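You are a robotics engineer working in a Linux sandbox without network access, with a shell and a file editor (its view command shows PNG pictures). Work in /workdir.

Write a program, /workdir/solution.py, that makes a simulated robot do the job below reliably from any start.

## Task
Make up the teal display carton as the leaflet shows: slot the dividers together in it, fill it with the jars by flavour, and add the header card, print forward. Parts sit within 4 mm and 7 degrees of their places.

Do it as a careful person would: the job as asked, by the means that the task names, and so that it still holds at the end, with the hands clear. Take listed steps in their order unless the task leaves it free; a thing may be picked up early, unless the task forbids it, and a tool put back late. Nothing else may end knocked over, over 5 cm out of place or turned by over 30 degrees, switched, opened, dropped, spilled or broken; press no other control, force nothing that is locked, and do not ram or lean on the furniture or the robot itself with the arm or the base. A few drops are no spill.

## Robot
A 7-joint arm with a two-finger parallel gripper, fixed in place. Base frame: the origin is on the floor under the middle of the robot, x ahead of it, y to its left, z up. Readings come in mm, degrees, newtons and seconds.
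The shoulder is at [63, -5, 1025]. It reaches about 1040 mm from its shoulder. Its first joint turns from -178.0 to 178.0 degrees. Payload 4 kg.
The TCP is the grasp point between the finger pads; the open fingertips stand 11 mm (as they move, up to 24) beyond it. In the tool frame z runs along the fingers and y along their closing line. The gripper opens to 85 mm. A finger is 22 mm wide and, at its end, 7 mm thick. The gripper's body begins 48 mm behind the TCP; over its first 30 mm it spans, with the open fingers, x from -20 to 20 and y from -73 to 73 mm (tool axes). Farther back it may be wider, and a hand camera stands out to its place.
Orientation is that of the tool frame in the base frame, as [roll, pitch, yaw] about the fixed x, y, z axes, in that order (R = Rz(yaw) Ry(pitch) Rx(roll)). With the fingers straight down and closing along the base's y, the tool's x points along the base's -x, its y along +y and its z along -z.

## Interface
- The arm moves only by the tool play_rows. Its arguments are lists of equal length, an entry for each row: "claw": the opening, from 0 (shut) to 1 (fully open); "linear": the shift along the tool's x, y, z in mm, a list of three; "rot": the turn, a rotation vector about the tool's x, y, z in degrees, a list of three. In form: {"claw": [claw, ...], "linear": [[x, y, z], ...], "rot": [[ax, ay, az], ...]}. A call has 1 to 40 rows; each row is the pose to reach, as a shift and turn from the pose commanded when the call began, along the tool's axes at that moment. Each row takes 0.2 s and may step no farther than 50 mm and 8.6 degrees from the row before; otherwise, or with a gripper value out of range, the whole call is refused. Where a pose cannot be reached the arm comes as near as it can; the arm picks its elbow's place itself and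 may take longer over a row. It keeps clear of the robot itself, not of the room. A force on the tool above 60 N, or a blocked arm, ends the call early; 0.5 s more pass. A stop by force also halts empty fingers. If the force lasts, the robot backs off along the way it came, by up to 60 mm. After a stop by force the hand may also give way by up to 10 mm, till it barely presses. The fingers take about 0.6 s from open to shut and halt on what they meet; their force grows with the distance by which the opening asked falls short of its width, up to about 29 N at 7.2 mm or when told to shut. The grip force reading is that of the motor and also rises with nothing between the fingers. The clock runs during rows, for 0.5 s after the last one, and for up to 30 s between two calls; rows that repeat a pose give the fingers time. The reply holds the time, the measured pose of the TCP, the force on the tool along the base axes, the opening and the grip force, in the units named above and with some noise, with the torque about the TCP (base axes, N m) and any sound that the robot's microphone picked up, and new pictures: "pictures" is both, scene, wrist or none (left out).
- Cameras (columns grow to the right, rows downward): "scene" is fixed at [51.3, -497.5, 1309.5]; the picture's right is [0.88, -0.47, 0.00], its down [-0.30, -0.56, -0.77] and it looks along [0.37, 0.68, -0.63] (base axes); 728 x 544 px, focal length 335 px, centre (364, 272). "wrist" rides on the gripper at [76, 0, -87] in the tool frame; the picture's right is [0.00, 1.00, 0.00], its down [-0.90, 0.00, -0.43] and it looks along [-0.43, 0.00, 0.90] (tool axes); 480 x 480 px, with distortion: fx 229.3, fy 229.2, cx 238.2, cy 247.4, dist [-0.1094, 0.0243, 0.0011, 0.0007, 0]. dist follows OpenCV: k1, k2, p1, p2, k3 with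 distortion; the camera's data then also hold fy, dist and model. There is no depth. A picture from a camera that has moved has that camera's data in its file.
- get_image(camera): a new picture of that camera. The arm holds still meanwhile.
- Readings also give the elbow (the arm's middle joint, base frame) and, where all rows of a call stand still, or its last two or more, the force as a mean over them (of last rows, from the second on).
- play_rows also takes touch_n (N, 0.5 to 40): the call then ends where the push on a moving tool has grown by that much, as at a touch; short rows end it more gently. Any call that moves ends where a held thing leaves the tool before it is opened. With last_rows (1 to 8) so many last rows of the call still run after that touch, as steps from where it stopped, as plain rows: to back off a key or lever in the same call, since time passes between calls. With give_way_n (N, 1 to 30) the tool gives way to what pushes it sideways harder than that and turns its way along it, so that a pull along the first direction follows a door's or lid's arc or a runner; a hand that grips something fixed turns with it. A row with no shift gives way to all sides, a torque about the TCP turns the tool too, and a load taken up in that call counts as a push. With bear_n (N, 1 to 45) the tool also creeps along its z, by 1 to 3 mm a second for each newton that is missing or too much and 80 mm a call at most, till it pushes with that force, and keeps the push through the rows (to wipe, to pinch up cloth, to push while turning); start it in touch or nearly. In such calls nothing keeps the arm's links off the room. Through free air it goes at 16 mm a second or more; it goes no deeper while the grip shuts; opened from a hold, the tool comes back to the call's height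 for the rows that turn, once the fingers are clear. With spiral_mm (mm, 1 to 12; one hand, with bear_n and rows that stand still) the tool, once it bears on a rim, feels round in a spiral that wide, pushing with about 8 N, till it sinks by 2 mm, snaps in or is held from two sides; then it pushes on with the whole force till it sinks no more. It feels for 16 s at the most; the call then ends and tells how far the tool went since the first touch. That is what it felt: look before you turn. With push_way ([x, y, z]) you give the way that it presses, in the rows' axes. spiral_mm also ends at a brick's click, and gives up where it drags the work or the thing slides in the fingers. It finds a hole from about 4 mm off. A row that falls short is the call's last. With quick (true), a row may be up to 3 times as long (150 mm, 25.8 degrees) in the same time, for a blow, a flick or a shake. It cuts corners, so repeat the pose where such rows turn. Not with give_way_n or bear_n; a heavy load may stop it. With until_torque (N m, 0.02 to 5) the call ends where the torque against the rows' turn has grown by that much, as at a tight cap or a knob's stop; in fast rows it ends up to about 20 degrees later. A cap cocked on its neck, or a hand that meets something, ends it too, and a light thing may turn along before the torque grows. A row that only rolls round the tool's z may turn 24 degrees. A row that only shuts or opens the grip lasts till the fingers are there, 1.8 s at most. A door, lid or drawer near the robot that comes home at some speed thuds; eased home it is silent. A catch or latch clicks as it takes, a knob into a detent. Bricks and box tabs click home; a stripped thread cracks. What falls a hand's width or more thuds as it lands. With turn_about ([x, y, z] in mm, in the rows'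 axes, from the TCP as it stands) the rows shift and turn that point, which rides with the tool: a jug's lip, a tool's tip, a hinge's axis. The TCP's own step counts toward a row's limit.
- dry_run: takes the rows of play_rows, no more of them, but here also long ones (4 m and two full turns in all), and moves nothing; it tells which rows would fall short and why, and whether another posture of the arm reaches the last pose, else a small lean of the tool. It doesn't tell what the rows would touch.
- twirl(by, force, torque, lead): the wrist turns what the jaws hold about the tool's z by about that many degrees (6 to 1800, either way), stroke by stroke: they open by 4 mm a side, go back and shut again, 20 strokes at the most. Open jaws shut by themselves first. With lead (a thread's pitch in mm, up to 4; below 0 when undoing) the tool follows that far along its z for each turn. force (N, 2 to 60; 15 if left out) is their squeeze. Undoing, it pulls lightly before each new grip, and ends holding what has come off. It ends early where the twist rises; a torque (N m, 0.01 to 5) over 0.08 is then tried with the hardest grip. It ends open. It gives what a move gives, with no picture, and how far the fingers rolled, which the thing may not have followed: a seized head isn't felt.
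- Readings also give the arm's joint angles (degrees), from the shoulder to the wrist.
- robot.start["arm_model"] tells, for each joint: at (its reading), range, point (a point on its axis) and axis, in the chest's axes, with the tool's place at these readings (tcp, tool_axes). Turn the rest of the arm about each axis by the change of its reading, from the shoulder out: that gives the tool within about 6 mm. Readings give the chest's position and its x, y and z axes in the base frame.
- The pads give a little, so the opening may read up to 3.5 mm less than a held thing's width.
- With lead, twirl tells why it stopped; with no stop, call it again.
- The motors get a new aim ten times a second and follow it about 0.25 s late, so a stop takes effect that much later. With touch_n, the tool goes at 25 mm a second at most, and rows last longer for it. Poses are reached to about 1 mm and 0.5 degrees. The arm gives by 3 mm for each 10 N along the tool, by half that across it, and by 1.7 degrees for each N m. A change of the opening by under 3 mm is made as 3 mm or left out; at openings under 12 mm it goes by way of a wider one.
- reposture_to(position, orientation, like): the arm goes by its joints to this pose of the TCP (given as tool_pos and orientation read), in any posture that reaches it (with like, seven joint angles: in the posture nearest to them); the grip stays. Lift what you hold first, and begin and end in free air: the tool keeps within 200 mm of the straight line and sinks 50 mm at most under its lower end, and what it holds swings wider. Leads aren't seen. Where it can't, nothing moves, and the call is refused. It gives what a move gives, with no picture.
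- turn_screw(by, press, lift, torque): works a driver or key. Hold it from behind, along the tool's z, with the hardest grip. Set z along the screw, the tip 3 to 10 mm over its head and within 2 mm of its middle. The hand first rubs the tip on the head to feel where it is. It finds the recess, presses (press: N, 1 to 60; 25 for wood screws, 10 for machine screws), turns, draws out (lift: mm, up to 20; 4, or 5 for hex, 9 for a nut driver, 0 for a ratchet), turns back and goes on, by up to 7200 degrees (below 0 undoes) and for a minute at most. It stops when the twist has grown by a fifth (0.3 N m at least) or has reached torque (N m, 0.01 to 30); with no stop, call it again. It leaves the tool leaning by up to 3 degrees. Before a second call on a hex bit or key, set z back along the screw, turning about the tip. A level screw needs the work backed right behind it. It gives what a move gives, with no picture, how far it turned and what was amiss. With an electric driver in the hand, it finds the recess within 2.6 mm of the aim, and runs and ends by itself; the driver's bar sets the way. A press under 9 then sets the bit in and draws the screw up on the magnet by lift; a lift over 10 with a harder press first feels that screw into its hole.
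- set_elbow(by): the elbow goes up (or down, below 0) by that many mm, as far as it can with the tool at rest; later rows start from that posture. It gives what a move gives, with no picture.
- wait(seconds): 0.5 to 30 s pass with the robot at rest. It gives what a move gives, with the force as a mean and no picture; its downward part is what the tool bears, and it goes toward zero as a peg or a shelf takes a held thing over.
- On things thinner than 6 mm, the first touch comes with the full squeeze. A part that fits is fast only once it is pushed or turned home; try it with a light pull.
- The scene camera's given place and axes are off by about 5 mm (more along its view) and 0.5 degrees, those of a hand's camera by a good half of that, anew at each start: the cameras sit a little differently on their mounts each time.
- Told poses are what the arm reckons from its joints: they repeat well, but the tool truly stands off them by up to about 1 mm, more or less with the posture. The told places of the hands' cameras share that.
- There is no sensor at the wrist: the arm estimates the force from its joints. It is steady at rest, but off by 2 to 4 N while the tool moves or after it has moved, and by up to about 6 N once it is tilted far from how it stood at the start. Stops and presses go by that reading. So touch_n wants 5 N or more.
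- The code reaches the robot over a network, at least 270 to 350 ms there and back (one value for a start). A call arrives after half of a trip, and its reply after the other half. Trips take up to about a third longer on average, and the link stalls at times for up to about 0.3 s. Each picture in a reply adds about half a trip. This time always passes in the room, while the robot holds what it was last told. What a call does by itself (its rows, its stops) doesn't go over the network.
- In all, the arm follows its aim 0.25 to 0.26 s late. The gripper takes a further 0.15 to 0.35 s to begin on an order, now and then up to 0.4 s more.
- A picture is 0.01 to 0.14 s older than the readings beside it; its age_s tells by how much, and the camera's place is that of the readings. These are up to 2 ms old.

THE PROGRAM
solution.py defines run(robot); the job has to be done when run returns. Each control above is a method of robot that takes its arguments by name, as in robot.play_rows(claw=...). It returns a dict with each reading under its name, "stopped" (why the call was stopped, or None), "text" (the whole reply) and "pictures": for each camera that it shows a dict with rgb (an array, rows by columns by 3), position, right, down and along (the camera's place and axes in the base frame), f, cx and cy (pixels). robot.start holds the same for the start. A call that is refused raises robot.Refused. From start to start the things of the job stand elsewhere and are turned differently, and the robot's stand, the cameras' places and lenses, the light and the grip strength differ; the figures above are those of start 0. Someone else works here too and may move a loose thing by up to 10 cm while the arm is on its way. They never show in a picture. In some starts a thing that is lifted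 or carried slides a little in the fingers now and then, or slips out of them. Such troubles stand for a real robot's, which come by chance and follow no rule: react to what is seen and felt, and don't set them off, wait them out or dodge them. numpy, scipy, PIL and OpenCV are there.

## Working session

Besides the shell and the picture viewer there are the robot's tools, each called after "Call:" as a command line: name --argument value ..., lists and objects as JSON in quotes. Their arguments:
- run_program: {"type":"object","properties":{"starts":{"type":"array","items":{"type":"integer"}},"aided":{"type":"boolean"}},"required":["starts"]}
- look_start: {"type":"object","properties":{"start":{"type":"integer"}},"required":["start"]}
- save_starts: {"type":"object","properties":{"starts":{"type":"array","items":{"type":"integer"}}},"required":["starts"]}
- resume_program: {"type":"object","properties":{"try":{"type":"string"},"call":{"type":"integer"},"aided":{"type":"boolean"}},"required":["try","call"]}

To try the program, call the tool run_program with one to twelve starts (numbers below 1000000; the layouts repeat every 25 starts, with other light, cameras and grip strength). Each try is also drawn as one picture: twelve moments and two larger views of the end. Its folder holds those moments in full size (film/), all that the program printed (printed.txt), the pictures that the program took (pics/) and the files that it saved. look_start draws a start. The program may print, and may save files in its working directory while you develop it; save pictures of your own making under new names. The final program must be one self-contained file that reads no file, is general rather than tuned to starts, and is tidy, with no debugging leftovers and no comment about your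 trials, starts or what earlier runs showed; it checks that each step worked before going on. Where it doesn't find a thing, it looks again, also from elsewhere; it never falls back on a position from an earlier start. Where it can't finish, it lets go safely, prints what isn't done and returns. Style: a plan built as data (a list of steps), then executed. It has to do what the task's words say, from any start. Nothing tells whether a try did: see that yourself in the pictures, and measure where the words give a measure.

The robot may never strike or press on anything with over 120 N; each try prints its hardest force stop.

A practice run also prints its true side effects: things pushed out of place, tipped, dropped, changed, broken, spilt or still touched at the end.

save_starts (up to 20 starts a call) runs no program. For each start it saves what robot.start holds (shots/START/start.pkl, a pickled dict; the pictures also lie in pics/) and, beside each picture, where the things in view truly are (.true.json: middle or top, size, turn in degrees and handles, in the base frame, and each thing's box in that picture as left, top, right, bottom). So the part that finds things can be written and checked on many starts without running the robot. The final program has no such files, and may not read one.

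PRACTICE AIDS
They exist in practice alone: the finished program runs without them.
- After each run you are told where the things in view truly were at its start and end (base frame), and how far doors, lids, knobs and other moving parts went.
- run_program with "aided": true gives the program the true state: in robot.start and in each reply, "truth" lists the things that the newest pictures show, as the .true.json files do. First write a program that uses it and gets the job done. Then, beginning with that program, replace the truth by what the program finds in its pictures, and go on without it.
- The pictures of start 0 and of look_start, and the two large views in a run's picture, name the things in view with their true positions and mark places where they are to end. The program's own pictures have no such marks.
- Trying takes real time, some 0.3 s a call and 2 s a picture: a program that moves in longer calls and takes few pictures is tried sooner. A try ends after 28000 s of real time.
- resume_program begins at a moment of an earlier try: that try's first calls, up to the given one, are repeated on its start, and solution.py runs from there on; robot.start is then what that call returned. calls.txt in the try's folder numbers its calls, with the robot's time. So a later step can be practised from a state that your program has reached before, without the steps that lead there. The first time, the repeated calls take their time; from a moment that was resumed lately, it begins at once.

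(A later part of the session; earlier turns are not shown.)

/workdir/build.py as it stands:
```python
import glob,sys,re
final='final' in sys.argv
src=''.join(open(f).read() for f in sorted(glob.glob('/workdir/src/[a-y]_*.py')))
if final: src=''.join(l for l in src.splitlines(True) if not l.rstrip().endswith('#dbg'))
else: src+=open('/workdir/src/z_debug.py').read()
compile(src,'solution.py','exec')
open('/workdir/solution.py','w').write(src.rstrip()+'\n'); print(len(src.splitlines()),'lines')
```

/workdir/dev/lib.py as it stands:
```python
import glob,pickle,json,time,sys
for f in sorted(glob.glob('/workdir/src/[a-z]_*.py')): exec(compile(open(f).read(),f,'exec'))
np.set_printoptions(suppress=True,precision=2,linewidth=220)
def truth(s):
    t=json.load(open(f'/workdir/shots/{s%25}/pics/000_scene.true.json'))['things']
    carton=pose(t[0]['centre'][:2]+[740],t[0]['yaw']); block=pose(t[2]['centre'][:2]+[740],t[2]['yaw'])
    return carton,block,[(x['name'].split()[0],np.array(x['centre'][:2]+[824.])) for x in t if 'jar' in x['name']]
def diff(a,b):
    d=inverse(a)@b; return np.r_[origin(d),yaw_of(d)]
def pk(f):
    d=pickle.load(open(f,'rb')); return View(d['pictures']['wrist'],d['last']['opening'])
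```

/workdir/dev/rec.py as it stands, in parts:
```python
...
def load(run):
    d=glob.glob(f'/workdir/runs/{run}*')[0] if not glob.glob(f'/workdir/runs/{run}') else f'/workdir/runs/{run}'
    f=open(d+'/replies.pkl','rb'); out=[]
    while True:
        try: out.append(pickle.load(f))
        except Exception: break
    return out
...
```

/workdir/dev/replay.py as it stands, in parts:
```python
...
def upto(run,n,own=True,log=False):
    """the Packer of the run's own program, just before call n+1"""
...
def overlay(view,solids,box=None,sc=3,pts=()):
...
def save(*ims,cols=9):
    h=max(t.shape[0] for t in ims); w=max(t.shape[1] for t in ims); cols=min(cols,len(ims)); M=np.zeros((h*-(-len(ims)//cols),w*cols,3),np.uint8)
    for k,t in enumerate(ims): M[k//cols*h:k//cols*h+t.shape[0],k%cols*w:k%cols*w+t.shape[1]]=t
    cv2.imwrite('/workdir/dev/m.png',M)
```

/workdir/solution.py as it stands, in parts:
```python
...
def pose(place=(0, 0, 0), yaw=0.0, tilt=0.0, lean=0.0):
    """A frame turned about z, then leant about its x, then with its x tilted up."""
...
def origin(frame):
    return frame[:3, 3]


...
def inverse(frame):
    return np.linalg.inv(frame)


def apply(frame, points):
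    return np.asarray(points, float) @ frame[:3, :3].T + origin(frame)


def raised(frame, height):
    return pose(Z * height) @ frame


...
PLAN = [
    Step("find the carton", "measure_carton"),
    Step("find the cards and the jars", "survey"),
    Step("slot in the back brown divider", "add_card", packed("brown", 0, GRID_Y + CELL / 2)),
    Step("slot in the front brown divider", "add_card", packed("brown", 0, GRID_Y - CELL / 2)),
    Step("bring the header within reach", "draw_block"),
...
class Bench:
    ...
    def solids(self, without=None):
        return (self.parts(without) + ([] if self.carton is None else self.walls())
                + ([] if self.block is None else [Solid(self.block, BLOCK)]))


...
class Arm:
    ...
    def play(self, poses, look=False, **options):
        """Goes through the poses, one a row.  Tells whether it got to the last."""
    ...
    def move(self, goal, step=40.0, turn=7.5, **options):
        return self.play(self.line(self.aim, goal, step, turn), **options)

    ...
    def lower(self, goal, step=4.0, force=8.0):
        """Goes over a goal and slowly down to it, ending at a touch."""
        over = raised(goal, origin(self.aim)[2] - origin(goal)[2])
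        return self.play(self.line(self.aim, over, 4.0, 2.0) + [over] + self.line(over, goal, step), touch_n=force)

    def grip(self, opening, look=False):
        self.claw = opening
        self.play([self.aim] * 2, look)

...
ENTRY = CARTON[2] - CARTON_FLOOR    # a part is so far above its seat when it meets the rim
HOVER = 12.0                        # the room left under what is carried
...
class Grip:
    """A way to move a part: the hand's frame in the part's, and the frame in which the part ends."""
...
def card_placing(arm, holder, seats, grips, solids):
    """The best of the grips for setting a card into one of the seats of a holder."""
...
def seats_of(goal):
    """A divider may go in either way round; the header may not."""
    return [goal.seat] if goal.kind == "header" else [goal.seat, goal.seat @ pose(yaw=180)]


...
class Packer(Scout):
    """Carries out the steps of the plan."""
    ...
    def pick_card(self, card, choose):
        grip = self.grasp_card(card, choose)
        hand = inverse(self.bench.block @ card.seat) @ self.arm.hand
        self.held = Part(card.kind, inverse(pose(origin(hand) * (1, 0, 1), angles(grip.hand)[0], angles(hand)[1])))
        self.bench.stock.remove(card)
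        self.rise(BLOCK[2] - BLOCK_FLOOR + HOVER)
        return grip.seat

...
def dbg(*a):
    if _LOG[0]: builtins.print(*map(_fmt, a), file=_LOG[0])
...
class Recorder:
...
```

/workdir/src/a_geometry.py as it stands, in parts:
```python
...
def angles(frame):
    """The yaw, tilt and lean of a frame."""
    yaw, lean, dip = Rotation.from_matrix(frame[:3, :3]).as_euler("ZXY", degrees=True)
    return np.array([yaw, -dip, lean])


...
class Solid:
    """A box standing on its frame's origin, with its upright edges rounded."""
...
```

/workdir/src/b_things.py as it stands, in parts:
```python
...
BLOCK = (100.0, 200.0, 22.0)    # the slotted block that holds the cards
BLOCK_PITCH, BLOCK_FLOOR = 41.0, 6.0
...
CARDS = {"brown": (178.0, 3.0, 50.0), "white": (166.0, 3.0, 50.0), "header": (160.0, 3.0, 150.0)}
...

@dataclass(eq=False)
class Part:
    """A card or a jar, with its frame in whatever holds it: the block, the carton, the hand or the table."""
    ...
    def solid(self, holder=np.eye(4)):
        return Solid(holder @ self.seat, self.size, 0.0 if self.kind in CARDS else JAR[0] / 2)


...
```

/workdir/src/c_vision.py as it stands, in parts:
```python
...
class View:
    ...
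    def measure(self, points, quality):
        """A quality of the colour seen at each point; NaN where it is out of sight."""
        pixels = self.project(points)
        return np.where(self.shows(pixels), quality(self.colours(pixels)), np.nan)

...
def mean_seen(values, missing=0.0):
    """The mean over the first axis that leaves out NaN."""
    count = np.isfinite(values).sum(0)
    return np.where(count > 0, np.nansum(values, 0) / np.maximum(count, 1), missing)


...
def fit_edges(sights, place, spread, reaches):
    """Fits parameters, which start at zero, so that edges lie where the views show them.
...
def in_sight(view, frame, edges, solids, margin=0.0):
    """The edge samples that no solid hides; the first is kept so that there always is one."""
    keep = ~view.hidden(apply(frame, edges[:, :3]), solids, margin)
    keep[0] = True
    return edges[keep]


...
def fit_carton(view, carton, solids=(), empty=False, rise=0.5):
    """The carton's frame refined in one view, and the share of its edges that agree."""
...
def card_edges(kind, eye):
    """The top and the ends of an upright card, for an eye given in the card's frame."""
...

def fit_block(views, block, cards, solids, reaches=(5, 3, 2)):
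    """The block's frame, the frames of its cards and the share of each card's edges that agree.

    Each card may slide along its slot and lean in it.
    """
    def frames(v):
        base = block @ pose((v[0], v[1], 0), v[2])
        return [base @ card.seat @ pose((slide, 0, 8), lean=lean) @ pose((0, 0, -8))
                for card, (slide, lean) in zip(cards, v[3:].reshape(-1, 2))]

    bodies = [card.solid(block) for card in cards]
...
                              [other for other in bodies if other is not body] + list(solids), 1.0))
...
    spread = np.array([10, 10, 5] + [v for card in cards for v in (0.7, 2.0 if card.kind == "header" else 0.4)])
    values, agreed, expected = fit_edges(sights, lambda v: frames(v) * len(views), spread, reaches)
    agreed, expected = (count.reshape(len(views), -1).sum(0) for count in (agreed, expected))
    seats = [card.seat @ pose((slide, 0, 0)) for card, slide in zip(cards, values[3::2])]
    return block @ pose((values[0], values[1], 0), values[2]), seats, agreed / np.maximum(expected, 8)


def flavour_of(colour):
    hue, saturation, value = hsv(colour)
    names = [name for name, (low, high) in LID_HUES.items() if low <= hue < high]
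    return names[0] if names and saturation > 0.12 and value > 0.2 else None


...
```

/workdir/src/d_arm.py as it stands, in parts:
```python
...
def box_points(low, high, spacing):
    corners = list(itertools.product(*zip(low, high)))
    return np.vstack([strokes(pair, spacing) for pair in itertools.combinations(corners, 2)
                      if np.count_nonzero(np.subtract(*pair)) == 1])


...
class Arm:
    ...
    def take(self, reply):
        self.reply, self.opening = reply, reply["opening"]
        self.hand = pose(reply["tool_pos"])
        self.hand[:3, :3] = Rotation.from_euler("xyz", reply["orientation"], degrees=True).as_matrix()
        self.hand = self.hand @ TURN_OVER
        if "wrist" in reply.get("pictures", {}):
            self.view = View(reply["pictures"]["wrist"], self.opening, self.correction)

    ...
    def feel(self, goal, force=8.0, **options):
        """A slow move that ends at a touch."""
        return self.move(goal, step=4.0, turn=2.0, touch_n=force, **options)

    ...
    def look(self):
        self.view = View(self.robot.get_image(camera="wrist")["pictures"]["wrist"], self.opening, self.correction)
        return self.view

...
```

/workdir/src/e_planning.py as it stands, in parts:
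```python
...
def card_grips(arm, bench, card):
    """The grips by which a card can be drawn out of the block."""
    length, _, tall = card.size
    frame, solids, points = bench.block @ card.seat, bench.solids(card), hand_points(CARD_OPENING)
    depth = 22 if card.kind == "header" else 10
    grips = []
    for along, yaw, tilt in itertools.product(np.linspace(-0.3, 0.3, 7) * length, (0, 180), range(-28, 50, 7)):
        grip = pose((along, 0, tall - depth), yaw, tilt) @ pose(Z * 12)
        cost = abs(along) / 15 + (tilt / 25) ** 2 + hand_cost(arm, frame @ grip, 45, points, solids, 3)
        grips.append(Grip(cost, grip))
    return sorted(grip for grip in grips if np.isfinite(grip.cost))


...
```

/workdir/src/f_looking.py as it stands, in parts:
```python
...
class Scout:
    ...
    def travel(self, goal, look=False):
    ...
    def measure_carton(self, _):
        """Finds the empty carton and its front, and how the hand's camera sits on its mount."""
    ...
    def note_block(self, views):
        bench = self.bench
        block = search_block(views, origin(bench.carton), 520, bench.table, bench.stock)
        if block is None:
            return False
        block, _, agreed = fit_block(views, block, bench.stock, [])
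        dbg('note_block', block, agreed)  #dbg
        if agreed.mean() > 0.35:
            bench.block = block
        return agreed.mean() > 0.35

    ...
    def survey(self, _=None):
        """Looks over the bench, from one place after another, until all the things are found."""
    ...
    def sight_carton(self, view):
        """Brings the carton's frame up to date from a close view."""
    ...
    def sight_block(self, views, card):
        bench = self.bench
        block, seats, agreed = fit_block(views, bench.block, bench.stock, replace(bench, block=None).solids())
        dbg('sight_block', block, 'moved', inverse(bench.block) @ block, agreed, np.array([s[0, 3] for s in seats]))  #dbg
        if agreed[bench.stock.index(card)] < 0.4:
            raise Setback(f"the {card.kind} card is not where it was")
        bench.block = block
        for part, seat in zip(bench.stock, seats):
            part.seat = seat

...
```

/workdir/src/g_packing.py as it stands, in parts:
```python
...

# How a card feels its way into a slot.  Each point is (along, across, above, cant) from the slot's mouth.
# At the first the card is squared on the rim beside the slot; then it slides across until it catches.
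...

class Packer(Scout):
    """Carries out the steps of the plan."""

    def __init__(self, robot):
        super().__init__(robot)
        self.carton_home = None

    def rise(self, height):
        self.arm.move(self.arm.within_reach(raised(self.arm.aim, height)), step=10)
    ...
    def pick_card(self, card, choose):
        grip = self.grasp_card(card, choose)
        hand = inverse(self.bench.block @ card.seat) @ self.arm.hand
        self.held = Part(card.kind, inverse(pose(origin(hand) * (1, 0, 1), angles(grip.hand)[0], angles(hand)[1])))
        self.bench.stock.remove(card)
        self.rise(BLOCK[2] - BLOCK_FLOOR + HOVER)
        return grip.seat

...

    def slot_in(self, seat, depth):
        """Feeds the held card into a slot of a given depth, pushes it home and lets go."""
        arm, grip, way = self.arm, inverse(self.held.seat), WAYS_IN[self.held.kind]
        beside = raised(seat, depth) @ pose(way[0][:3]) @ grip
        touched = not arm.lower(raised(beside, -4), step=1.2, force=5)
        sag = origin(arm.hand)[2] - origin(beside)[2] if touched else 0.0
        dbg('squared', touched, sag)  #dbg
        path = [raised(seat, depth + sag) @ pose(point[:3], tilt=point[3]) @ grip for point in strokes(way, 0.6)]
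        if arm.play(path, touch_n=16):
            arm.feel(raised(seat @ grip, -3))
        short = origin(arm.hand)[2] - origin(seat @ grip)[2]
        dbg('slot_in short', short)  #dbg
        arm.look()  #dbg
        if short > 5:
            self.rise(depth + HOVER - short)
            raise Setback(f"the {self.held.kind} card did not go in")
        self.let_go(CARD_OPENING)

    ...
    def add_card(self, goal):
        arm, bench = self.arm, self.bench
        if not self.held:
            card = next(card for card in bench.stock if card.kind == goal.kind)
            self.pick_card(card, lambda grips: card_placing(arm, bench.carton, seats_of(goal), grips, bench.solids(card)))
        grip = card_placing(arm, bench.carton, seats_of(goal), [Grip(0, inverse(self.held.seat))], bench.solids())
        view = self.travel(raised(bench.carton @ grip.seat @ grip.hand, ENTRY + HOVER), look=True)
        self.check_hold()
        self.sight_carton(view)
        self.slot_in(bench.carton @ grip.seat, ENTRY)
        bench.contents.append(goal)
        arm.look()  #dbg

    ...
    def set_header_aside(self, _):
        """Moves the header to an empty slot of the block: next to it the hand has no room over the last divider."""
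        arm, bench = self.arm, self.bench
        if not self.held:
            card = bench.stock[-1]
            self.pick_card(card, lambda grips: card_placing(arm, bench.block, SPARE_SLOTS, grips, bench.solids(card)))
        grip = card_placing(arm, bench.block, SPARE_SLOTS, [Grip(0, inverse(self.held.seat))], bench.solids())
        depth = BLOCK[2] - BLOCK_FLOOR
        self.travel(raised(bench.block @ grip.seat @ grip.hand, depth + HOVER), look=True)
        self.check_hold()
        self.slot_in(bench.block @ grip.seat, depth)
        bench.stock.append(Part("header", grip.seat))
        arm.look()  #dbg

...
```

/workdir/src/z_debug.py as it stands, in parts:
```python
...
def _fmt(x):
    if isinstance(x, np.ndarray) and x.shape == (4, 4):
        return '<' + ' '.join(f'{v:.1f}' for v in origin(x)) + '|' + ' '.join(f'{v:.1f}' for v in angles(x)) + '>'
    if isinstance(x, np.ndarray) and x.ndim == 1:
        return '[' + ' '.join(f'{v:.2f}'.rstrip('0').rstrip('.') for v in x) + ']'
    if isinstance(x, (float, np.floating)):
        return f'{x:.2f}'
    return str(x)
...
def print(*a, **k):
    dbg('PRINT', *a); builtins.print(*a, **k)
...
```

View /workdir/dev/m.png

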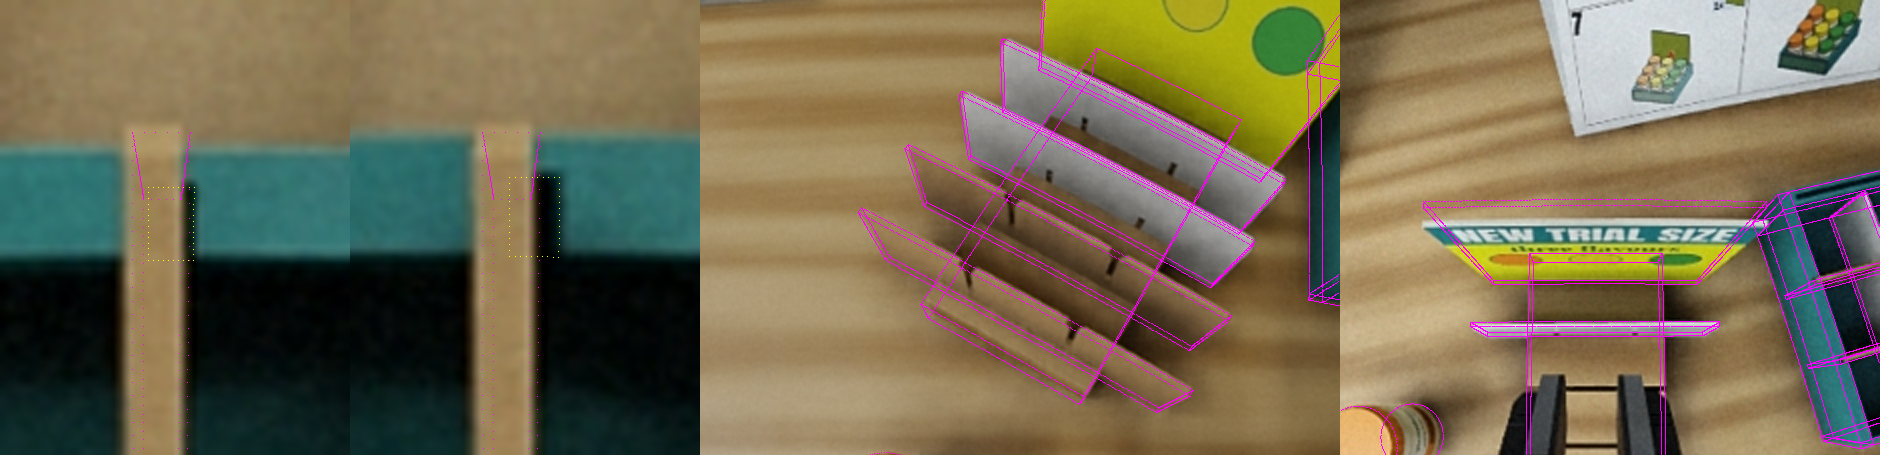

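```bash
cd /workdir && cat > dev/x1.py <<'E'

def run(robot):
    robot = Recorder(robot); P = Packer(robot); arm, bench = P.arm, P.bench
    rng = np.random.default_rng(1)
    P.measure_carton(0); P.survey()
    goal = PLAN[2].part; card = bench.stock[0]
    P.pick_card(card, lambda grips: card_placing(arm, bench.carton, seats_of(goal), grips, bench.solids(card)))
    g = card_placing(arm, bench.carton, seats_of(goal), [Grip(0, inverse(P.held.seat))], bench.solids())
    P.sight_carton(P.travel(raised(bench.carton @ g.seat @ g.hand, ENTRY + HOVER), look=True))
    def span():
        t = max((t for t in arm.reply['truth'] if 'brown' in t['name']), key=lambda t: t['centre'][2]); return t['foot_top_z'][1] - t['foot_top_z'][0] - 50
    def at(ya, za, yb, zb, x=0):
        return raised(bench.carton @ g.seat, ENTRY) @ pose((x, (ya + yb) / 2, (za + zb) / 2), np.degrees((yb - ya) / 174), np.degrees((zb - za) / 174)) @ g.hand
    def carton_moved():
        old = bench.carton; P.sight_carton(arm.view); d = inverse(old @ g.seat) @ bench.carton @ g.seat
        return apply(d, [(-87, 0, 0), (87, 0, 0)])[:, 1]
    def square():
        arm.move(at(0, 10, 0, 10), step=8); arm.lower(at(7, -2.5, 7, -2.5), step=3); arm.move(at(7, 8, 7, 8), look=True); carton_moved()
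    for claw in (0.0, 1.2):
        if claw:
            arm.move(at(0, 9, 0, 9)); arm.lower(at(7, -0.3, 7, -0.3), step=3); arm.grip(6); arm.grip(claw); dbg('X grip', arm.opening, arm.reply['gripper_force']); square()
        # drag test
        arm.move(at(6, 3, 6, 15)); arm.move(at(6, -3, 6, 9), step=0.6, look=True); dbg('X press', carton_moved(), np.array(arm.reply['wrist_force']), span())
        arm.move(at(10, -4, 10, 8), step=0.6, look=True); dbg('X drag 4', carton_moved(), span())
        arm.move(at(6, -5, 6, 7), step=0.6, look=True); dbg('X drag -4', carton_moved(), span())
        square()
        for k in range(5):
            ea, eb = rng.choice([-1, 1], 2) * 0.8
            wave = 2.2 * np.sin(np.arange(21) * np.pi / 5); down = np.linspace(0.7, -2.8, 21)
            rows = [at(ea + w, z, eb + w, z + 6) for w, z in zip(wave, down)]
            rows += [at(ea, -3.3, eb, 2)] + [at(ea, z - 4.5, eb + w, z) for w, z in zip(wave, down)]
            arm.move(at(ea, 3, eb, 9)); arm.play(rows + [at(ea, -8, eb, -5), at(ea, -8, eb, -8)], look=True, touch_n=9)
            dbg('X D', claw, ea, eb, 'span', span(), 'z', origin(arm.hand)[2] - origin(at(0, 0, 0, 0))[2], carton_moved())
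            square()
E
python3 - <<'E'
p='/workdir/src/f_looking.py'; s=open(p).read()
s=s.replace("if agreed[bench.stock.index(card)] < 0.4:","if agreed.mean() < 0.45:")
open(p,'w').write(s)
E
python3 build.py; cat dev/x1.py >> solution.py
```

```text
1335 lines
```

Call:
run_program --starts '[15,1]' --aided true

```text
start 15: the program ran to its end; ended at 294 s after 101 calls; force stops 0; side effects: dm long0 is still touched; picture: runs/011_start15/film.png
truly, at the start (base frame, mm): display carton middle [563.0, -170.0, 767.0], turned -124.0 degrees; brown divider strip middle [665.0, 82.0, 771.0], turned -130.0 degrees; white divider strip middle [728.0, 29.0, 771.0], turned -130.0 degrees; brown divider strip middle [696.0, 56.0, 771.0], turned -130.0 degrees; white divider strip middle [759.0, 3.0, 771.0], turned -130.0 degrees; header card middle [789.0, -22.0, 821.0], turned -130.0 degrees; orange trial jar middle [674.0, 201.0, 782.0], turned 178.0 degrees; orange trial jar middle [465.0, -16.0, 782.0], turned -53.0 degrees; orange trial jar middle [424.0, -263.0, 782.0], turned -54.0 degrees; lemon trial jar middle [492.0, 67.0, 782.0], turned -34.0 degrees; lemon trial jar middle [337.0, -179.0, 782.0], turned -163.0 degrees; lemon trial jar middle [514.0, -347.0, 782.0], turned 53.0 degrees; guava trial jar middle [590.0, 132.0, 782.0], turned 179.0 degrees; guava trial jar middle [384.0, -46.0, 782.0], turned -135.0 degrees; guava trial jar middle [301.0, -97.0, 782.0], turned -116.0 degrees; slotted block middle [730.0, 28.0, 751.0], turned -130.0 degrees
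truly, at the end (base frame, mm): display carton middle [559.0, -173.0, 767.0], turned -120.0 degrees; brown divider strip middle [586.0, -189.0, 827.0], turned -119.0 degrees; header card middle [789.0, -22.0, 821.0], turned -130.0 degrees; orange trial jar middle [674.0, 201.0, 782.0], turned 178.0 degrees; orange trial jar middle [465.0, -16.0, 782.0], turned -53.0 degrees; orange trial jar middle [424.0, -263.0, 782.0], turned -54.0 degrees; lemon trial jar middle [492.0, 67.0, 782.0], turned -34.0 degrees; lemon trial jar middle [337.0, -179.0, 782.0], turned -163.0 degrees; lemon trial jar middle [514.0, -347.0, 782.0], turned 53.0 degrees; guava trial jar middle [590.0, 132.0, 782.0], turned 179.0 degrees; guava trial jar middle [384.0, -46.0, 782.0], turned -135.0 degrees; guava trial jar middle [301.0, -97.0, 782.0], turned -116.0 degrees; drink mix display leaflet middle [801.0, -296.0, 873.0], turned -130.0 degrees; slotted block middle [730.0, 28.0, 751.0], turned -130.0 degrees

start 1: the program ran to its end; ended at 297 s after 100 calls; force stops 0; side effects: dm long0 is still touched; picture: runs/011_start1/film.png
truly, at the start (base frame, mm): display carton middle [620.0, -198.0, 767.0], turned -144.0 degrees; brown divider strip middle [749.0, 72.0, 771.0], turned -166.0 degrees; white divider strip middle [768.0, -7.0, 771.0], turned -166.0 degrees; brown divider strip middle [759.0, 33.0, 771.0], turned -166.0 degrees; white divider strip middle [778.0, -47.0, 771.0], turned -166.0 degrees; header card middle [788.0, -85.0, 821.0], turned -166.0 degrees; orange trial jar middle [716.0, 178.0, 782.0], turned -51.0 degrees; orange trial jar middle [476.0, -43.0, 782.0], turned -47.0 degrees; orange trial jar middle [486.0, -304.0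, 782.0], turned -25.0 degrees; lemon trial jar middle [520.0, 44.0, 782.0], turned 25.0 degrees; lemon trial jar middle [371.0, -237.0, 782.0], turned -71.0 degrees; lemon trial jar middle [576.0, -389.0, 782.0], turned -28.0 degrees; guava trial jar middle [577.0, 92.0, 782.0], turned -43.0 degrees; guava trial jar middle [397.0, -148.0, 782.0], turned -55.0 degrees; guava trial jar middle [301.0, -180.0, 782.0], turned 164.0 degrees
truly, at the end (base frame, mm): display carton middle [620.0, -196.0, 767.0], turned -142.0 degrees; brown divider strip middle [641.0, -220.0, 825.0], turned -141.0 degrees; white divider strip middle [768.0, -7.0, 771.0], turned -166.0 degrees; brown divider strip middle [759.0, 33.0, 771.0], turned -166.0 degrees; white divider strip middle [778.0, -47.0, 771.0], turned -166.0 degrees; header card middle [788.0, -85.0, 821.0], turned -166.0 degrees; orange trial jar middle [476.0, -43.0, 782.0], turned -47.0 degrees; orange trial jar middle [486.0, -304.0, 782.0], turned -25.0 degrees; lemon trial jar middle [520.0, 44.0, 782.0], turned 25.0 degrees; lemon trial jar middle [371.0, -237.0, 782.0], turned -71.0 degrees; lemon trial jar middle [576.0, -389.0, 782.0], turned -28.0 degrees; guava trial jar middle [577.0, 92.0, 782.0], turned -43.0 degrees; guava trial jar middle [397.0, -148.0, 782.0], turned -55.0 degrees; guava trial jar middle [301.0, -180.0, 782.0], turned 164.0 degrees; drink mix display leaflet middle [786.0, -400.0, 873.0], turned -139.0 degrees; slotted block middle [769.0, -10.0, 751.0], turned -166.0 degrees
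```

```bash
cd /workdir; grep -h "^X" runs/011_*/log.txt
```

```text
X press [0.19 0.29] [-0.7 0.6 3.3] 11.00
X drag 4 [1.01 0.41] 11.00
X drag -4 [0.2 0.2] 10.00
X D 0.00 -0.80 0.80 span 1.00 z -9.10 [-1.1 0.93]
X D 0.00 0.80 0.80 span 0.00 z -8.40 [0.2 0.96]
X D 0.00 -0.80 -0.80 span 0.00 z -8.50 [-1.57 -0.05]
X D 0.00 0.80 0.80 span 0.00 z -8.50 [0.73 1.05]
X D 0.00 -0.80 -0.80 span 1.00 z -8.00 [-0.8 -0.31]
X grip 2.90 38.60
X press [0.03 -0.06] [-1 -0.5 4] 10.00
X drag 4 [1.42 0.9] 10.00
X drag -4 [0.13 0.18] 10.00
X D 1.20 0.80 -0.80 span 0.00 z -9.10 [0.31 -0.29]
X D 1.20 -0.80 0.80 span 6.00 z -8.10 [-1.09 0.75]
X D 1.20 -0.80 -0.80 span 1.00 z 0.10 [0 -0.01]
X D 1.20 0.80 0.80 span 3.00 z -8.40 [0.71 1.05]
X D 1.20 -0.80 -0.80 span 4.00 z -8.50 [-1.27 -0.72]
X press [-0.12 -0.22] [-0.6 0 4.2] 12.00
X drag 4 [0.62 0.56] 10.00
X drag -4 [-0.1 -0.15] 10.00
X D 0.00 -0.80 0.80 span 9.00 z -5.10 [-1.01 0.05]
X D 0.00 0.80 0.80 span 6.00 z -8.50 [1.1 1.19]
X D 0.00 -0.80 -0.80 span 2.00 z -0.50 [-0.01 0.01]
X D 0.00 0.80 0.80 span 1.00 z -8.20 [-0.32 1.16]
X D 0.00 -0.80 -0.80 span 1.00 z -8.20 [-1.44 -0.06]
X grip 2.70 38.70
X press [-0.14 -0.11] [-0.6 0.4 3] 12.00
X drag 4 [1.56 0.9] 12.00
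X drag -4 [-0.04 0.03] 12.00
X D 1.20 0.80 -0.80 span 2.00 z -9.60 [0.17 -0.32]
X D 1.20 -0.80 0.80 span 1.00 z -8.40 [-1.14 1.44]
X D 1.20 -0.80 -0.80 span 2.00 z -8.70 [-1.37 -0.18]
X D 1.20 0.80 0.80 span 1.00 z -8.20 [0.56 1.48]
X D 1.20 -0.80 -0.80 span 1.00 z -8.60 [-1.07 -0.07]
```

```bash
cd /workdir; grep -B7 "^X D" runs/011_start1/log.txt | grep -E "^X D|^  #|miss" | awk '/^      miss/{sub(/^      miss/," m"); printf "%s", $0; next}{printf "\n%s", $0}' | sed -E 's/ q \[[^]]*\]//; s/: the force on the tool changed by as much as was ask//' | grep -E "TP|^X|stopped"; cd dev; cat > t4.py <<'E'
from replay import *
import re
run='011_start1'
L=open(f'../runs/{run}/log.txt').read()
p=upto(run,22); R=rec.load(run); c=p.bench.carton; ims=[]
for n in range(22,len(R)):
    if not R[n][2]['pictures']: continue
    r=rec.dec(R[n][2]); p.arm.take(r); v=p.arm.view; h=p.held.solid(p.arm.hand)
    c,q=fit_carton(v,c,[h],True)
    if 'touch_n' in R[n][1]:
        print(n,lib._fmt(inverse(c)@h.frame))
        g=[apply(c,box_points((-90,y-2,54),(-84,y+2,54.01),.5)) for y in (24.5,-32.5)]
        ims.append(np.vstack([overlay(v,[h],(228,135,252,190),7,g),overlay(v,[],(228,250,252,280),7)]))
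save(*ims,cols=10)
E
python3 t4.py
```

```text
  #30 play_ 7 TP t99 [634.3 -218 837] F [0.7 -0.7 1.4] op 2.90   m [-0.06 0.09 -1.1] [-0.1 0.3 -0.01]
X D 0.00 -0.80 0.80 span 1.00 z -9.10 [-1.1 0.93] m [0.04 -0.32 -0.4] [0.12 0.12 0.22]
  #36 play_ 7 TP t117 [634.1 -219.2 837.7] F [0.6 -0.4 -0.2] op 2.90   m [-0.17 0.02 -0.38] [-0.2 0.2 0.03]
X D 0.00 0.80 0.80 span 0.00 z -8.40 [0.2 0.96]
  #42 play_ 7 TP t136 [633.3 -218.9 837.6] F [-0.8 0.8 1.5] op 2.90   m [-0.16 -0.11 -0.48] [0.22 0.1 0.18]
X D 0.00 -0.80 -0.80 span 0.00 z -8.50 [-1.57 -0.05] m [0.02 0.01 0.1] [-0.18 -0.28 0.2]
  #48 play_ 7 TP t154 [633.2 -219.9 837.6] F [0.5 0.4 2] op 2.90   m [-0.4 -0.15 -0.46] [-0.01 -0.1 -0.09]
X D 0.00 0.80 0.80 span 0.00 z -8.50 [0.73 1.05] m [0.45 0.03 -0.14] [-0.2 0.02 0.02]
  #54 play_ 7 TP t172 [632.7 -219.9 838.1] F [0.6 0.4 0.9] op 2.90   m [-0.07 -0.52 0.01] [-0.01 -0.1 -0.07]
X D 0.00 -0.80 -0.80 span 1.00 z -8.00 [-0.8 -0.31] m [-0.02 -0.4 -0.7] [0.12 0.22 0.23]
  #74 play_ 7 TP t220 [633.5 -219.8 837] F [0.6 0.9 2] op 2.90   m [-0.06 -0.24 -1.1] [0.31 0.1 0.04]
X D 1.20 0.80 -0.80 span 0.00 z -9.10 [0.31 -0.29]
  #80 play_ 7 TP t238 [633 -220 838] F [1.3 1.2 0.9] op 2.90   m [0.3 -0.02 -0.14] [-0.21 0.1 -0.08]
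X D 1.20 -0.80 0.80 span 6.00 z -8.10 [-1.09 0.75] m [-0.17 -0.55 1.6] [-0.49 0.22 0.14]
X D 1.20 -0.80 -0.80 span 1.00 z 0.10 [0 -0.01] m [-0.04 -0.18 -1.1] [-0.02 -0.08 -0.26]
  #91 play_ 7 TP t273 [632.7 -218.3 837.7] F [1.1 0.5 1.3] op 2.90   m [-0.29 0.39 -0.37] [-0.21 0.1 -0.05]
X D 1.20 0.80 0.80 span 3.00 z -8.40 [0.71 1.05] m [0.61 0.28 0.65] [-0.07 -0.28 0.29]
  #97 play_ 7 TP t291 [633.8 -216.7 837.6] F [1.4 1.4 0] op 2.90   m [0.29 0.5 -0.54] [0.19 -0.1 -0.09]
X D 1.20 -0.80 -0.80 span 4.00 z -8.50 [-1.27 -0.72]
30 <-0.5 24.6 44.6|-0.2 0.3 0.1>
36 <-0.1 24.9 45.3|-0.2 0.2 0.2>
42 <-0.1 24.4 45.4|-0.3 0.1 -0.2>
48 <-0.3 24.6 45.3|-0.2 -0.1 0.0>
54 <0.2 24.8 45.8|-0.2 -0.1 -0.0>
74 <-0.8 24.5 44.7|-0.2 0.1 -0.3>
80 <0.0 24.9 46.0|-0.2 0.1 0.2>
91 <1.5 24.2 45.4|-0.2 0.1 0.2>
97 <1.5 24.0 45.3|-0.2 -0.1 -0.2>
```

View /workdir/dev/m.png

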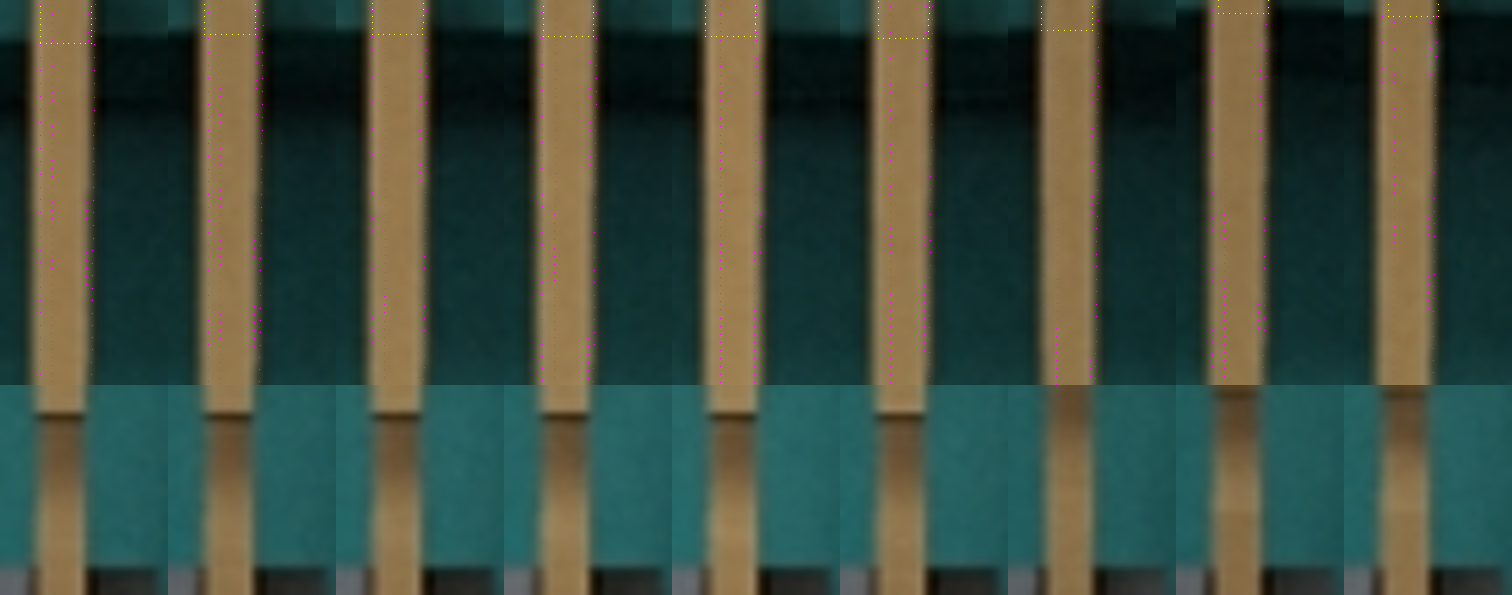

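```bash
cd /workdir && python3 - <<'E'
p='src/g_packing.py'; s=open(p).read()
a=s.index('# How a card feels'); b=s.index('class Packer')
s=s[:a]+'''def threading(span, sway, lead):
    """Frames of a card, from the mouth of a slot, as it is fed in one corner after the other.

    Each corner keeps clear of its end of the slot by lead, and sways sideways as it sinks until it catches.
    """
    def frame(along, first, second):
        (across, height), (yaw, cant) = np.add(first, second) / 2, np.degrees(np.subtract(second, first) / span)
        return pose((along, across, height), yaw, cant)

    count = 36 if sway else 4
    sinking = list(zip(sway * np.sin(np.arange(count) * np.pi / 5), np.linspace(1.5, -2.8, count)))
    return ([frame(lead, (y, z), (y, z + 7)) for y, z in sinking]
            + [frame(lead * (1 - 1.7 * t), (0, -3 - t), (0, 4 - 2.5 * t)) for t in (0.25, 0.5, 0.75, 1)]
            + [frame(-0.7 * lead, (0, -4), corner) for corner in sinking]
            + [frame(-0.3 * lead, (0, min(z, -4)), (0, z)) for z in (-3.5, -5, -6.5, -8)])


THREADINGS = {"brown": threading(174, 2.3, 1.0), "white": threading(164, 0.0, 1.5), "header": threading(160, 3.0, 2.5)}


'''+s[b:]
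a=s.index('    def slot_in'); b=s.index("        short = origin(arm.hand)[2] - origin(seat @ grip)[2]")
s=s[:a]+'''    def slot_in(self, seat, depth, rows):
        """Feeds the held card into a slot of a given depth, pushes it home and lets go."""
        arm, grip = self.arm, inverse(self.held.seat)
        path = [raised(seat, depth) @ row @ grip for row in rows]
        if arm.lower(path[0], step=3) and arm.play(path, touch_n=9):
            arm.look()  #dbg
            arm.feel(raised(seat @ grip, -3))
'''+s[b:]
s=s.replace("grip.seat, ENTRY)","grip.seat, ENTRY, THREADINGS[goal.kind])").replace("grip.seat, depth)","grip.seat, depth, threading(BLOCK[0], 3.0, 0.0))")
s=s.replace('''        self.bench.stock.remove(card)
''','''        self.bench.stock.remove(card)
        self.arm.move(self.bench.block @ upright(card.seat) @ grip.hand, step=4)
''')
open(p,'w').write(s)
p='src/b_things.py'; s=open(p).read()
s=s.replace('''@dataclass(eq=False)
class Part''','''def leaning(seat, lean):
    """A card's frame in the block, leant about the middle of its slot."""
    middle = Z * (BLOCK[2] - BLOCK_FLOOR) / 2
    return seat @ pose(middle, lean=lean) @ pose(-middle)


def upright(seat):
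    return leaning(seat, -angles(seat)[2])


@dataclass(eq=False)
class Part''')
open(p,'w').write(s)
p='src/e_planning.py'; s=open(p).read()
s=s.replace("frame, solids, points = bench.block @ card.seat, bench","frame, solids, points = bench.block @ upright(card.seat), bench")
open(p,'w').write(s)
p='src/c_vision.py'; s=open(p).read()
a=s.index('def fit_block'); b=s.index('def flavour_of')
s=s[:a]+'''def search_lean(views, block, seat):
    """The header's frame in the block, leant so that the white top edge and the teal band under it are met."""
    def score(trial):
        def seen(quality, y, z):
            points = apply(block @ trial, [(x, y, z) for x in range(-70, 71, 5)])
            return mean_seen(np.concatenate([view.measure(points, quality) for view in views]))
        top = CARDS["header"][2]
        return seen(white, 0, top) + seen(teal, -1.5, top - 5) - seen(teal, 4, top)

    return max((leaning(upright(seat), lean) for lean in np.arange(-6, 6.1, 0.25)), key=score)


def fit_block(views, block, cards, solids):
    """The block's frame, the frames of its cards and the share of each card's edges that agree.

    Each card may slide along its slot and lean in it.
    """
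    starts = [search_lean(views[:1], block, card.seat) if card.kind == "header" else upright(card.seat) for card in cards]

    def seats(v):
        return [leaning(seat @ pose(X * slide), lean) for seat, (slide, lean) in zip(starts, v[3:].reshape(-1, 2))]

    def base(v):
        return block @ pose((v[0], v[1], 0), v[2])

    bodies = [Solid(block @ seat, card.size) for card, seat in zip(cards, starts)]
    sights = [(view, in_sight(view, body.frame, card_edges(card.kind, apply(inverse(body.frame), view.eye)),
                              [other for other in bodies if other is not body] + list(solids), 1.0))
              for view in views for card, body in zip(cards, bodies)]
    spread = np.array([4, 4, 3] + [v for card in cards for v in ((2.0, 3.0) if card.kind == "header" else (0.7, 0.6))])
    values, agreed, expected = fit_edges(sights, lambda v: [base(v) @ seat for seat in seats(v)] * len(views),
                                         spread, (5, 3, 2))
    agreed, expected = (count.reshape(len(views), -1).sum(0) for count in (agreed, expected))
    return base(values), seats(values), agreed / np.maximum(expected, 8)


'''+s[b:]
open(p,'w').write(s)
p='src/f_looking.py'; s=open(p).read()
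s=s.replace("np.array([s[0, 3] for s in seats]))  #dbg","np.array([s[0, 3] for s in seats]), np.array([angles(s)[2] for s in seats]))  #dbg")
s=s.replace("fit_block(views, block, bench.stock, [])","fit_block(sorted(views, key=lambda view: np.linalg.norm(view.eye - origin(block))), block, bench.stock, [])")
open(p,'w').write(s)
p='src/g_packing.py'; s=open(p).read()
a=s.index("        try:\n            getattr")
s=s[:a]+'''        for attempt in range(3):
            try:
                getattr(packer, step.action)(step.part)
                break
            except Setback as setback:
                print(f"Could not {step.text}: {setback}")
        else:
            return
    print("The display is made up.")
'''
open(p,'w').write(s)
E
python3 build.py
```

```text
1372 lines
```

Call:
run_program --starts '[15,1,5,12]' --aided true

```text
start 15: the program ran to its end; ended at 141 s after 39 calls; force stops 0; side effects: dm long0 is still touched; picture: runs/012_start15/film.png
truly, at the start (base frame, mm): display carton middle [563.0, -170.0, 767.0], turned -124.0 degrees; brown divider strip middle [665.0, 82.0, 771.0], turned -130.0 degrees; white divider strip middle [728.0, 29.0, 771.0], turned -130.0 degrees; brown divider strip middle [696.0, 56.0, 771.0], turned -130.0 degrees; white divider strip middle [759.0, 3.0, 771.0], turned -130.0 degrees; header card middle [789.0, -22.0, 821.0], turned -130.0 degrees; orange trial jar middle [674.0, 201.0, 782.0], turned 178.0 degrees; orange trial jar middle [465.0, -16.0, 782.0], turned -53.0 degrees; orange trial jar middle [424.0, -263.0, 782.0], turned -54.0 degrees; lemon trial jar middle [492.0, 67.0, 782.0], turned -34.0 degrees; lemon trial jar middle [337.0, -179.0, 782.0], turned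 -163.0 degrees; lemon trial jar middle [514.0, -347.0, 782.0], turned 53.0 degrees; guava trial jar middle [590.0, 132.0, 782.0], turned 179.0 degrees; guava trial jar middle [384.0, -46.0, 782.0], turned -135.0 degrees; guava trial jar middle [301.0, -97.0, 782.0], turned -116.0 degrees; slotted block middle [730.0, 28.0, 751.0], turned -130.0 degrees
truly, at the end (base frame, mm): display carton middle [561.0, -168.0, 767.0], turned -123.0 degrees; brown divider strip middle [582.0, -183.0, 827.0], turned -123.0 degrees; header card middle [789.0, -22.0, 821.0], turned -130.0 degrees; orange trial jar middle [674.0, 201.0, 782.0], turned 178.0 degrees; orange trial jar middle [465.0, -16.0, 782.0], turned -53.0 degrees; orange trial jar middle [424.0, -263.0, 782.0], turned -54.0 degrees; lemon trial jar middle [492.0, 67.0, 782.0], turned -34.0 degrees; lemon trial jar middle [337.0, -179.0, 782.0], turned -163.0 degrees; lemon trial jar middle [514.0, -347.0, 782.0], turned 53.0 degrees; guava trial jar middle [590.0, 132.0, 782.0], turned 179.0 degrees; guava trial jar middle [384.0, -46.0, 782.0], turned -135.0 degrees; guava trial jar middle [301.0, -97.0, 782.0], turned -116.0 degrees; drink mix display leaflet middle [801.0, -296.0, 873.0], turned -130.0 degrees; slotted block middle [730.0, 28.0, 751.0], turned -130.0 degrees
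Could not slot in the back brown divider: the brown card did not go in
Could not slot in the back brown divider: the brown card did not go in
Could not slot in the back brown divider: the brown card did not go in

start 1: the program ran to its end; ended at 149 s after 42 calls; force stops 0; side effects: dm long0 is still touched; picture: runs/012_start1/film.png
truly, at the start (base frame, mm): display carton middle [620.0, -198.0, 767.0], turned -144.0 degrees; brown divider strip middle [749.0, 72.0, 771.0], turned -166.0 degrees; white divider strip middle [768.0, -7.0, 771.0], turned -166.0 degrees; brown divider strip middle [759.0, 33.0, 771.0], turned -166.0 degrees; white divider strip middle [778.0, -47.0, 771.0], turned -166.0 degrees; header card middle [788.0, -85.0, 821.0], turned -166.0 degrees; orange trial jar middle [716.0, 178.0, 782.0], turned -51.0 degrees; orange trial jar middle [476.0, -43.0, 782.0], turned -47.0 degrees; orange trial jar middle [486.0, -304.0, 782.0], turned -25.0 degrees; lemon trial jar middle [520.0, 44.0, 782.0], turned 25.0 degrees; lemon trial jar middle [371.0, -237.0, 782.0], turned -71.0 degrees; lemon trial jar middle [576.0, -389.0, 782.0], turned -28.0 degrees; guava trial jar middle [577.0, 92.0, 782.0], turned -43.0 degrees; guava trial jar middle [397.0, -148.0, 782.0], turned -55.0 degrees; guava trial jar middle [301.0, -180.0, 782.0], turned 164.0 degrees
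truly, at the end (base frame, mm): display carton middle [618.0, -198.0, 767.0], turned -144.0 degrees; brown divider strip middle [632.0, -219.0, 829.0], turned -144.0 degrees; white divider strip middle [768.0, -7.0, 771.0], turned -166.0 degrees; brown divider strip middle [759.0, 33.0, 771.0], turned -166.0 degrees; white divider strip middle [778.0, -47.0, 771.0], turned -166.0 degrees; header card middle [788.0, -85.0, 821.0], turned -166.0 degrees; orange trial jar middle [476.0, -43.0, 782.0], turned -47.0 degrees; orange trial jar middle [486.0, -304.0, 782.0], turned -25.0 degrees; lemon trial jar middle [520.0, 44.0, 782.0], turned 25.0 degrees; lemon trial jar middle [371.0, -237.0, 782.0], turned -71.0 degrees; lemon trial jar middle [576.0, -389.0, 782.0], turned -28.0 degrees; guava trial jar middle [577.0, 92.0, 782.0], turned -43.0 degrees; guava trial jar middle [397.0, -148.0, 782.0], turned -55.0 degrees; guava trial jar middle [301.0, -180.0, 782.0], turned 164.0 degrees; drink mix display leaflet middle [786.0, -400.0, 873.0], turned -139.0 degrees; slotted block middle [769.0, -10.0, 751.0], turned -166.0 degrees
Could not slot in the back brown divider: the brown card did not go in
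Could not slot in the back brown divider: the brown card did not go in
Could not slot in the back brown divider: the brown card did not go in

start 5: the program crashed; ended at 511 s after 160 calls; force stops 0; side effects: none; picture: runs/012_start5/film.png
truly, at the start (base frame, mm): display carton middle [623.0, 327.0, 767.0], turned -44.0 degrees; brown divider strip middle [413.0, 461.0, 771.0], turned -39.0 degrees; white divider strip middle [465.0, 524.0, 771.0], turned -39.0 degrees; brown divider strip middle [439.0, 492.0, 771.0], turned -39.0 degrees; white divider strip middle [491.0, 556.0, 771.0], turned -39.0 degrees; header card middle [516.0, 586.0, 821.0], turned -39.0 degrees; orange trial jar middle [329.0, 604.0, 782.0], turned -29.0 degrees; orange trial jar middle [491.0, 220.0, 782.0], turned 22.0 degrees; orange trial jar middle [774.0, 232.0, 782.0], turned -145.0 degrees; lemon trial jar middle [425.0, 284.0, 782.0], turned 51.0 degrees; lemon trial jar middle [652.0, 159.0, 782.0], turned 45.0 degrees; lemon trial jar middle [840.0, 285.0, 782.0], turned 47.0 degrees; guava trial jar middle [344.0, 338.0, 782.0], turned 149.0 degrees; guava trial jar middle [562.0, 180.0, 782.0], turned 33.0 degrees; guava trial jar middle [626.0, 71.0, 782.0], turned -140.0 degrees; wing nut middle [205.0, 658.0, 749.0], turned -25.0 degrees
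truly, at the end (base frame, mm): display carton middle [624.0, 328.0, 767.0], turned -44.0 degrees; brown divider strip middle [641.0, 346.0, 769.0], turned 136.0 degrees; white divider strip middle [601.0, 345.0, 769.0], turned -134.0 degrees; brown divider strip middle [601.0, 304.0, 769.0], turned 136.0 degrees; white divider strip middle [642.0, 305.0, 769.0], turned -134.0 degrees; header card middle [399.0, 475.0, 821.0], turned -59.0 degrees; orange trial jar middle [621.0, 406.0, 786.0], turned -60.0 degrees; orange trial jar middle [582.0, 366.0, 786.0], turned 71.0 degrees; orange trial jar middle [541.0, 325.0, 786.0], turned -104.0 degrees; lemon trial jar middle [621.0, 327.0, 786.0], turned 153.0 degrees; lemon trial jar middle [663.0, 366.0, 786.0], turned 11.0 degrees; lemon trial jar middle [582.0, 285.0, 786.0], turned 118.0 degrees; guava trial jar middle [662.0, 286.0, 786.0], turned 140.0 degrees; guava trial jar middle [704.0, 327.0, 786.0], turned 7.0 degrees; guava trial jar middle [558.0, 142.0, 782.0], turned -107.0 degrees; slotted block middle [438.0, 499.0, 751.0], turned -59.0 degrees
Could not put the guava jar in the middle row: the hand did not get where it should
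Could not put the guava jar in the middle row: the guava part has slipped out of the fingers
Traceback (most recent call last):
  File "solution.py", line 1318, in run
    getattr(packer, step.action)(step.part)
    ~~~~~~~~~~~~~~~~~~~~~~~~~~~~^^^^^^^^^^^
  File "solution.py", line 1258, in add_jar
    jar = min(grips, key=grips.get)
ValueError: min() iterable argument is empty

start 12: the program ran to its end; ended at 559 s after 180 calls; force stops 0; side effects: none; picture: runs/012_start12/film.png
truly, at the start (base frame, mm): display carton middle [607.0, -102.0, 767.0], turned -47.0 degrees; brown divider strip middle [715.0, 89.0, 771.0], turned -109.0 degrees; white divider strip middle [793.0, 63.0, 771.0], turned -109.0 degrees; brown divider strip middle [754.0, 76.0, 771.0], turned -109.0 degrees; white divider strip middle [832.0, 49.0, 771.0], turned -109.0 degrees; header card middle [869.0, 37.0, 821.0], turned -109.0 degrees; orange trial jar middle [695.0, 257.0, 782.0], turned 149.0 degrees; orange trial jar middle [498.0, 6.0, 782.0], turned -50.0 degrees; orange trial jar middle [507.0, -217.0, 782.0], turned 179.0 degrees; lemon trial jar middle [549.0, 65.0, 782.0], turned -52.0 degrees; lemon trial jar middle [416.0, -163.0, 782.0], turned -60.0 degrees; lemon trial jar middle [565.0, -387.0, 782.0], turned 155.0 degrees; guava trial jar middle [592.0, 133.0, 782.0], turned -62.0 degrees; guava trial jar middle [438.0, -58.0, 782.0], turned -83.0 degrees; guava trial jar middle [355.0, -108.0, 782.0], turned 76.0 degrees
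truly, at the end (base frame, mm): display carton middle [608.0, -101.0, 767.0], turned -46.0 degrees; brown divider strip middle [626.0, -84.0, 769.0], turned 134.0 degrees; white divider strip middle [586.0, -84.0, 769.0], turned -136.0 degrees; brown divider strip middle [585.0, -124.0, 769.0], turned 134.0 degrees; white divider strip middle [626.0, -125.0, 769.0], turned -136.0 degrees; header card middle [670.0, -42.0, 819.0], turned -46.0 degrees; orange trial jar middle [609.0, -24.0, 786.0], turned 128.0 degrees; orange trial jar middle [528.0, -102.0, 786.0], turned 29.0 degrees; orange trial jar middle [567.0, -62.0, 786.0], turned -106.0 degrees; lemon trial jar middle [608.0, -104.0, 786.0], turned -92.0 degrees; lemon trial jar middle [568.0, -143.0, 786.0], turned -100.0 degrees; lemon trial jar middle [650.0, -65.0, 786.0], turned 179.0 degrees; guava trial jar middle [688.0, -106.0, 786.0], turned -88.0 degrees; guava trial jar middle [645.0, -145.0, 786.0], turned -143.0 degrees; guava trial jar middle [606.0, -184.0, 786.0], turned 175.0 degrees; slotted block middle [763.0, 78.0, 751.0], turned -128.0 degrees
The display is made up.
```

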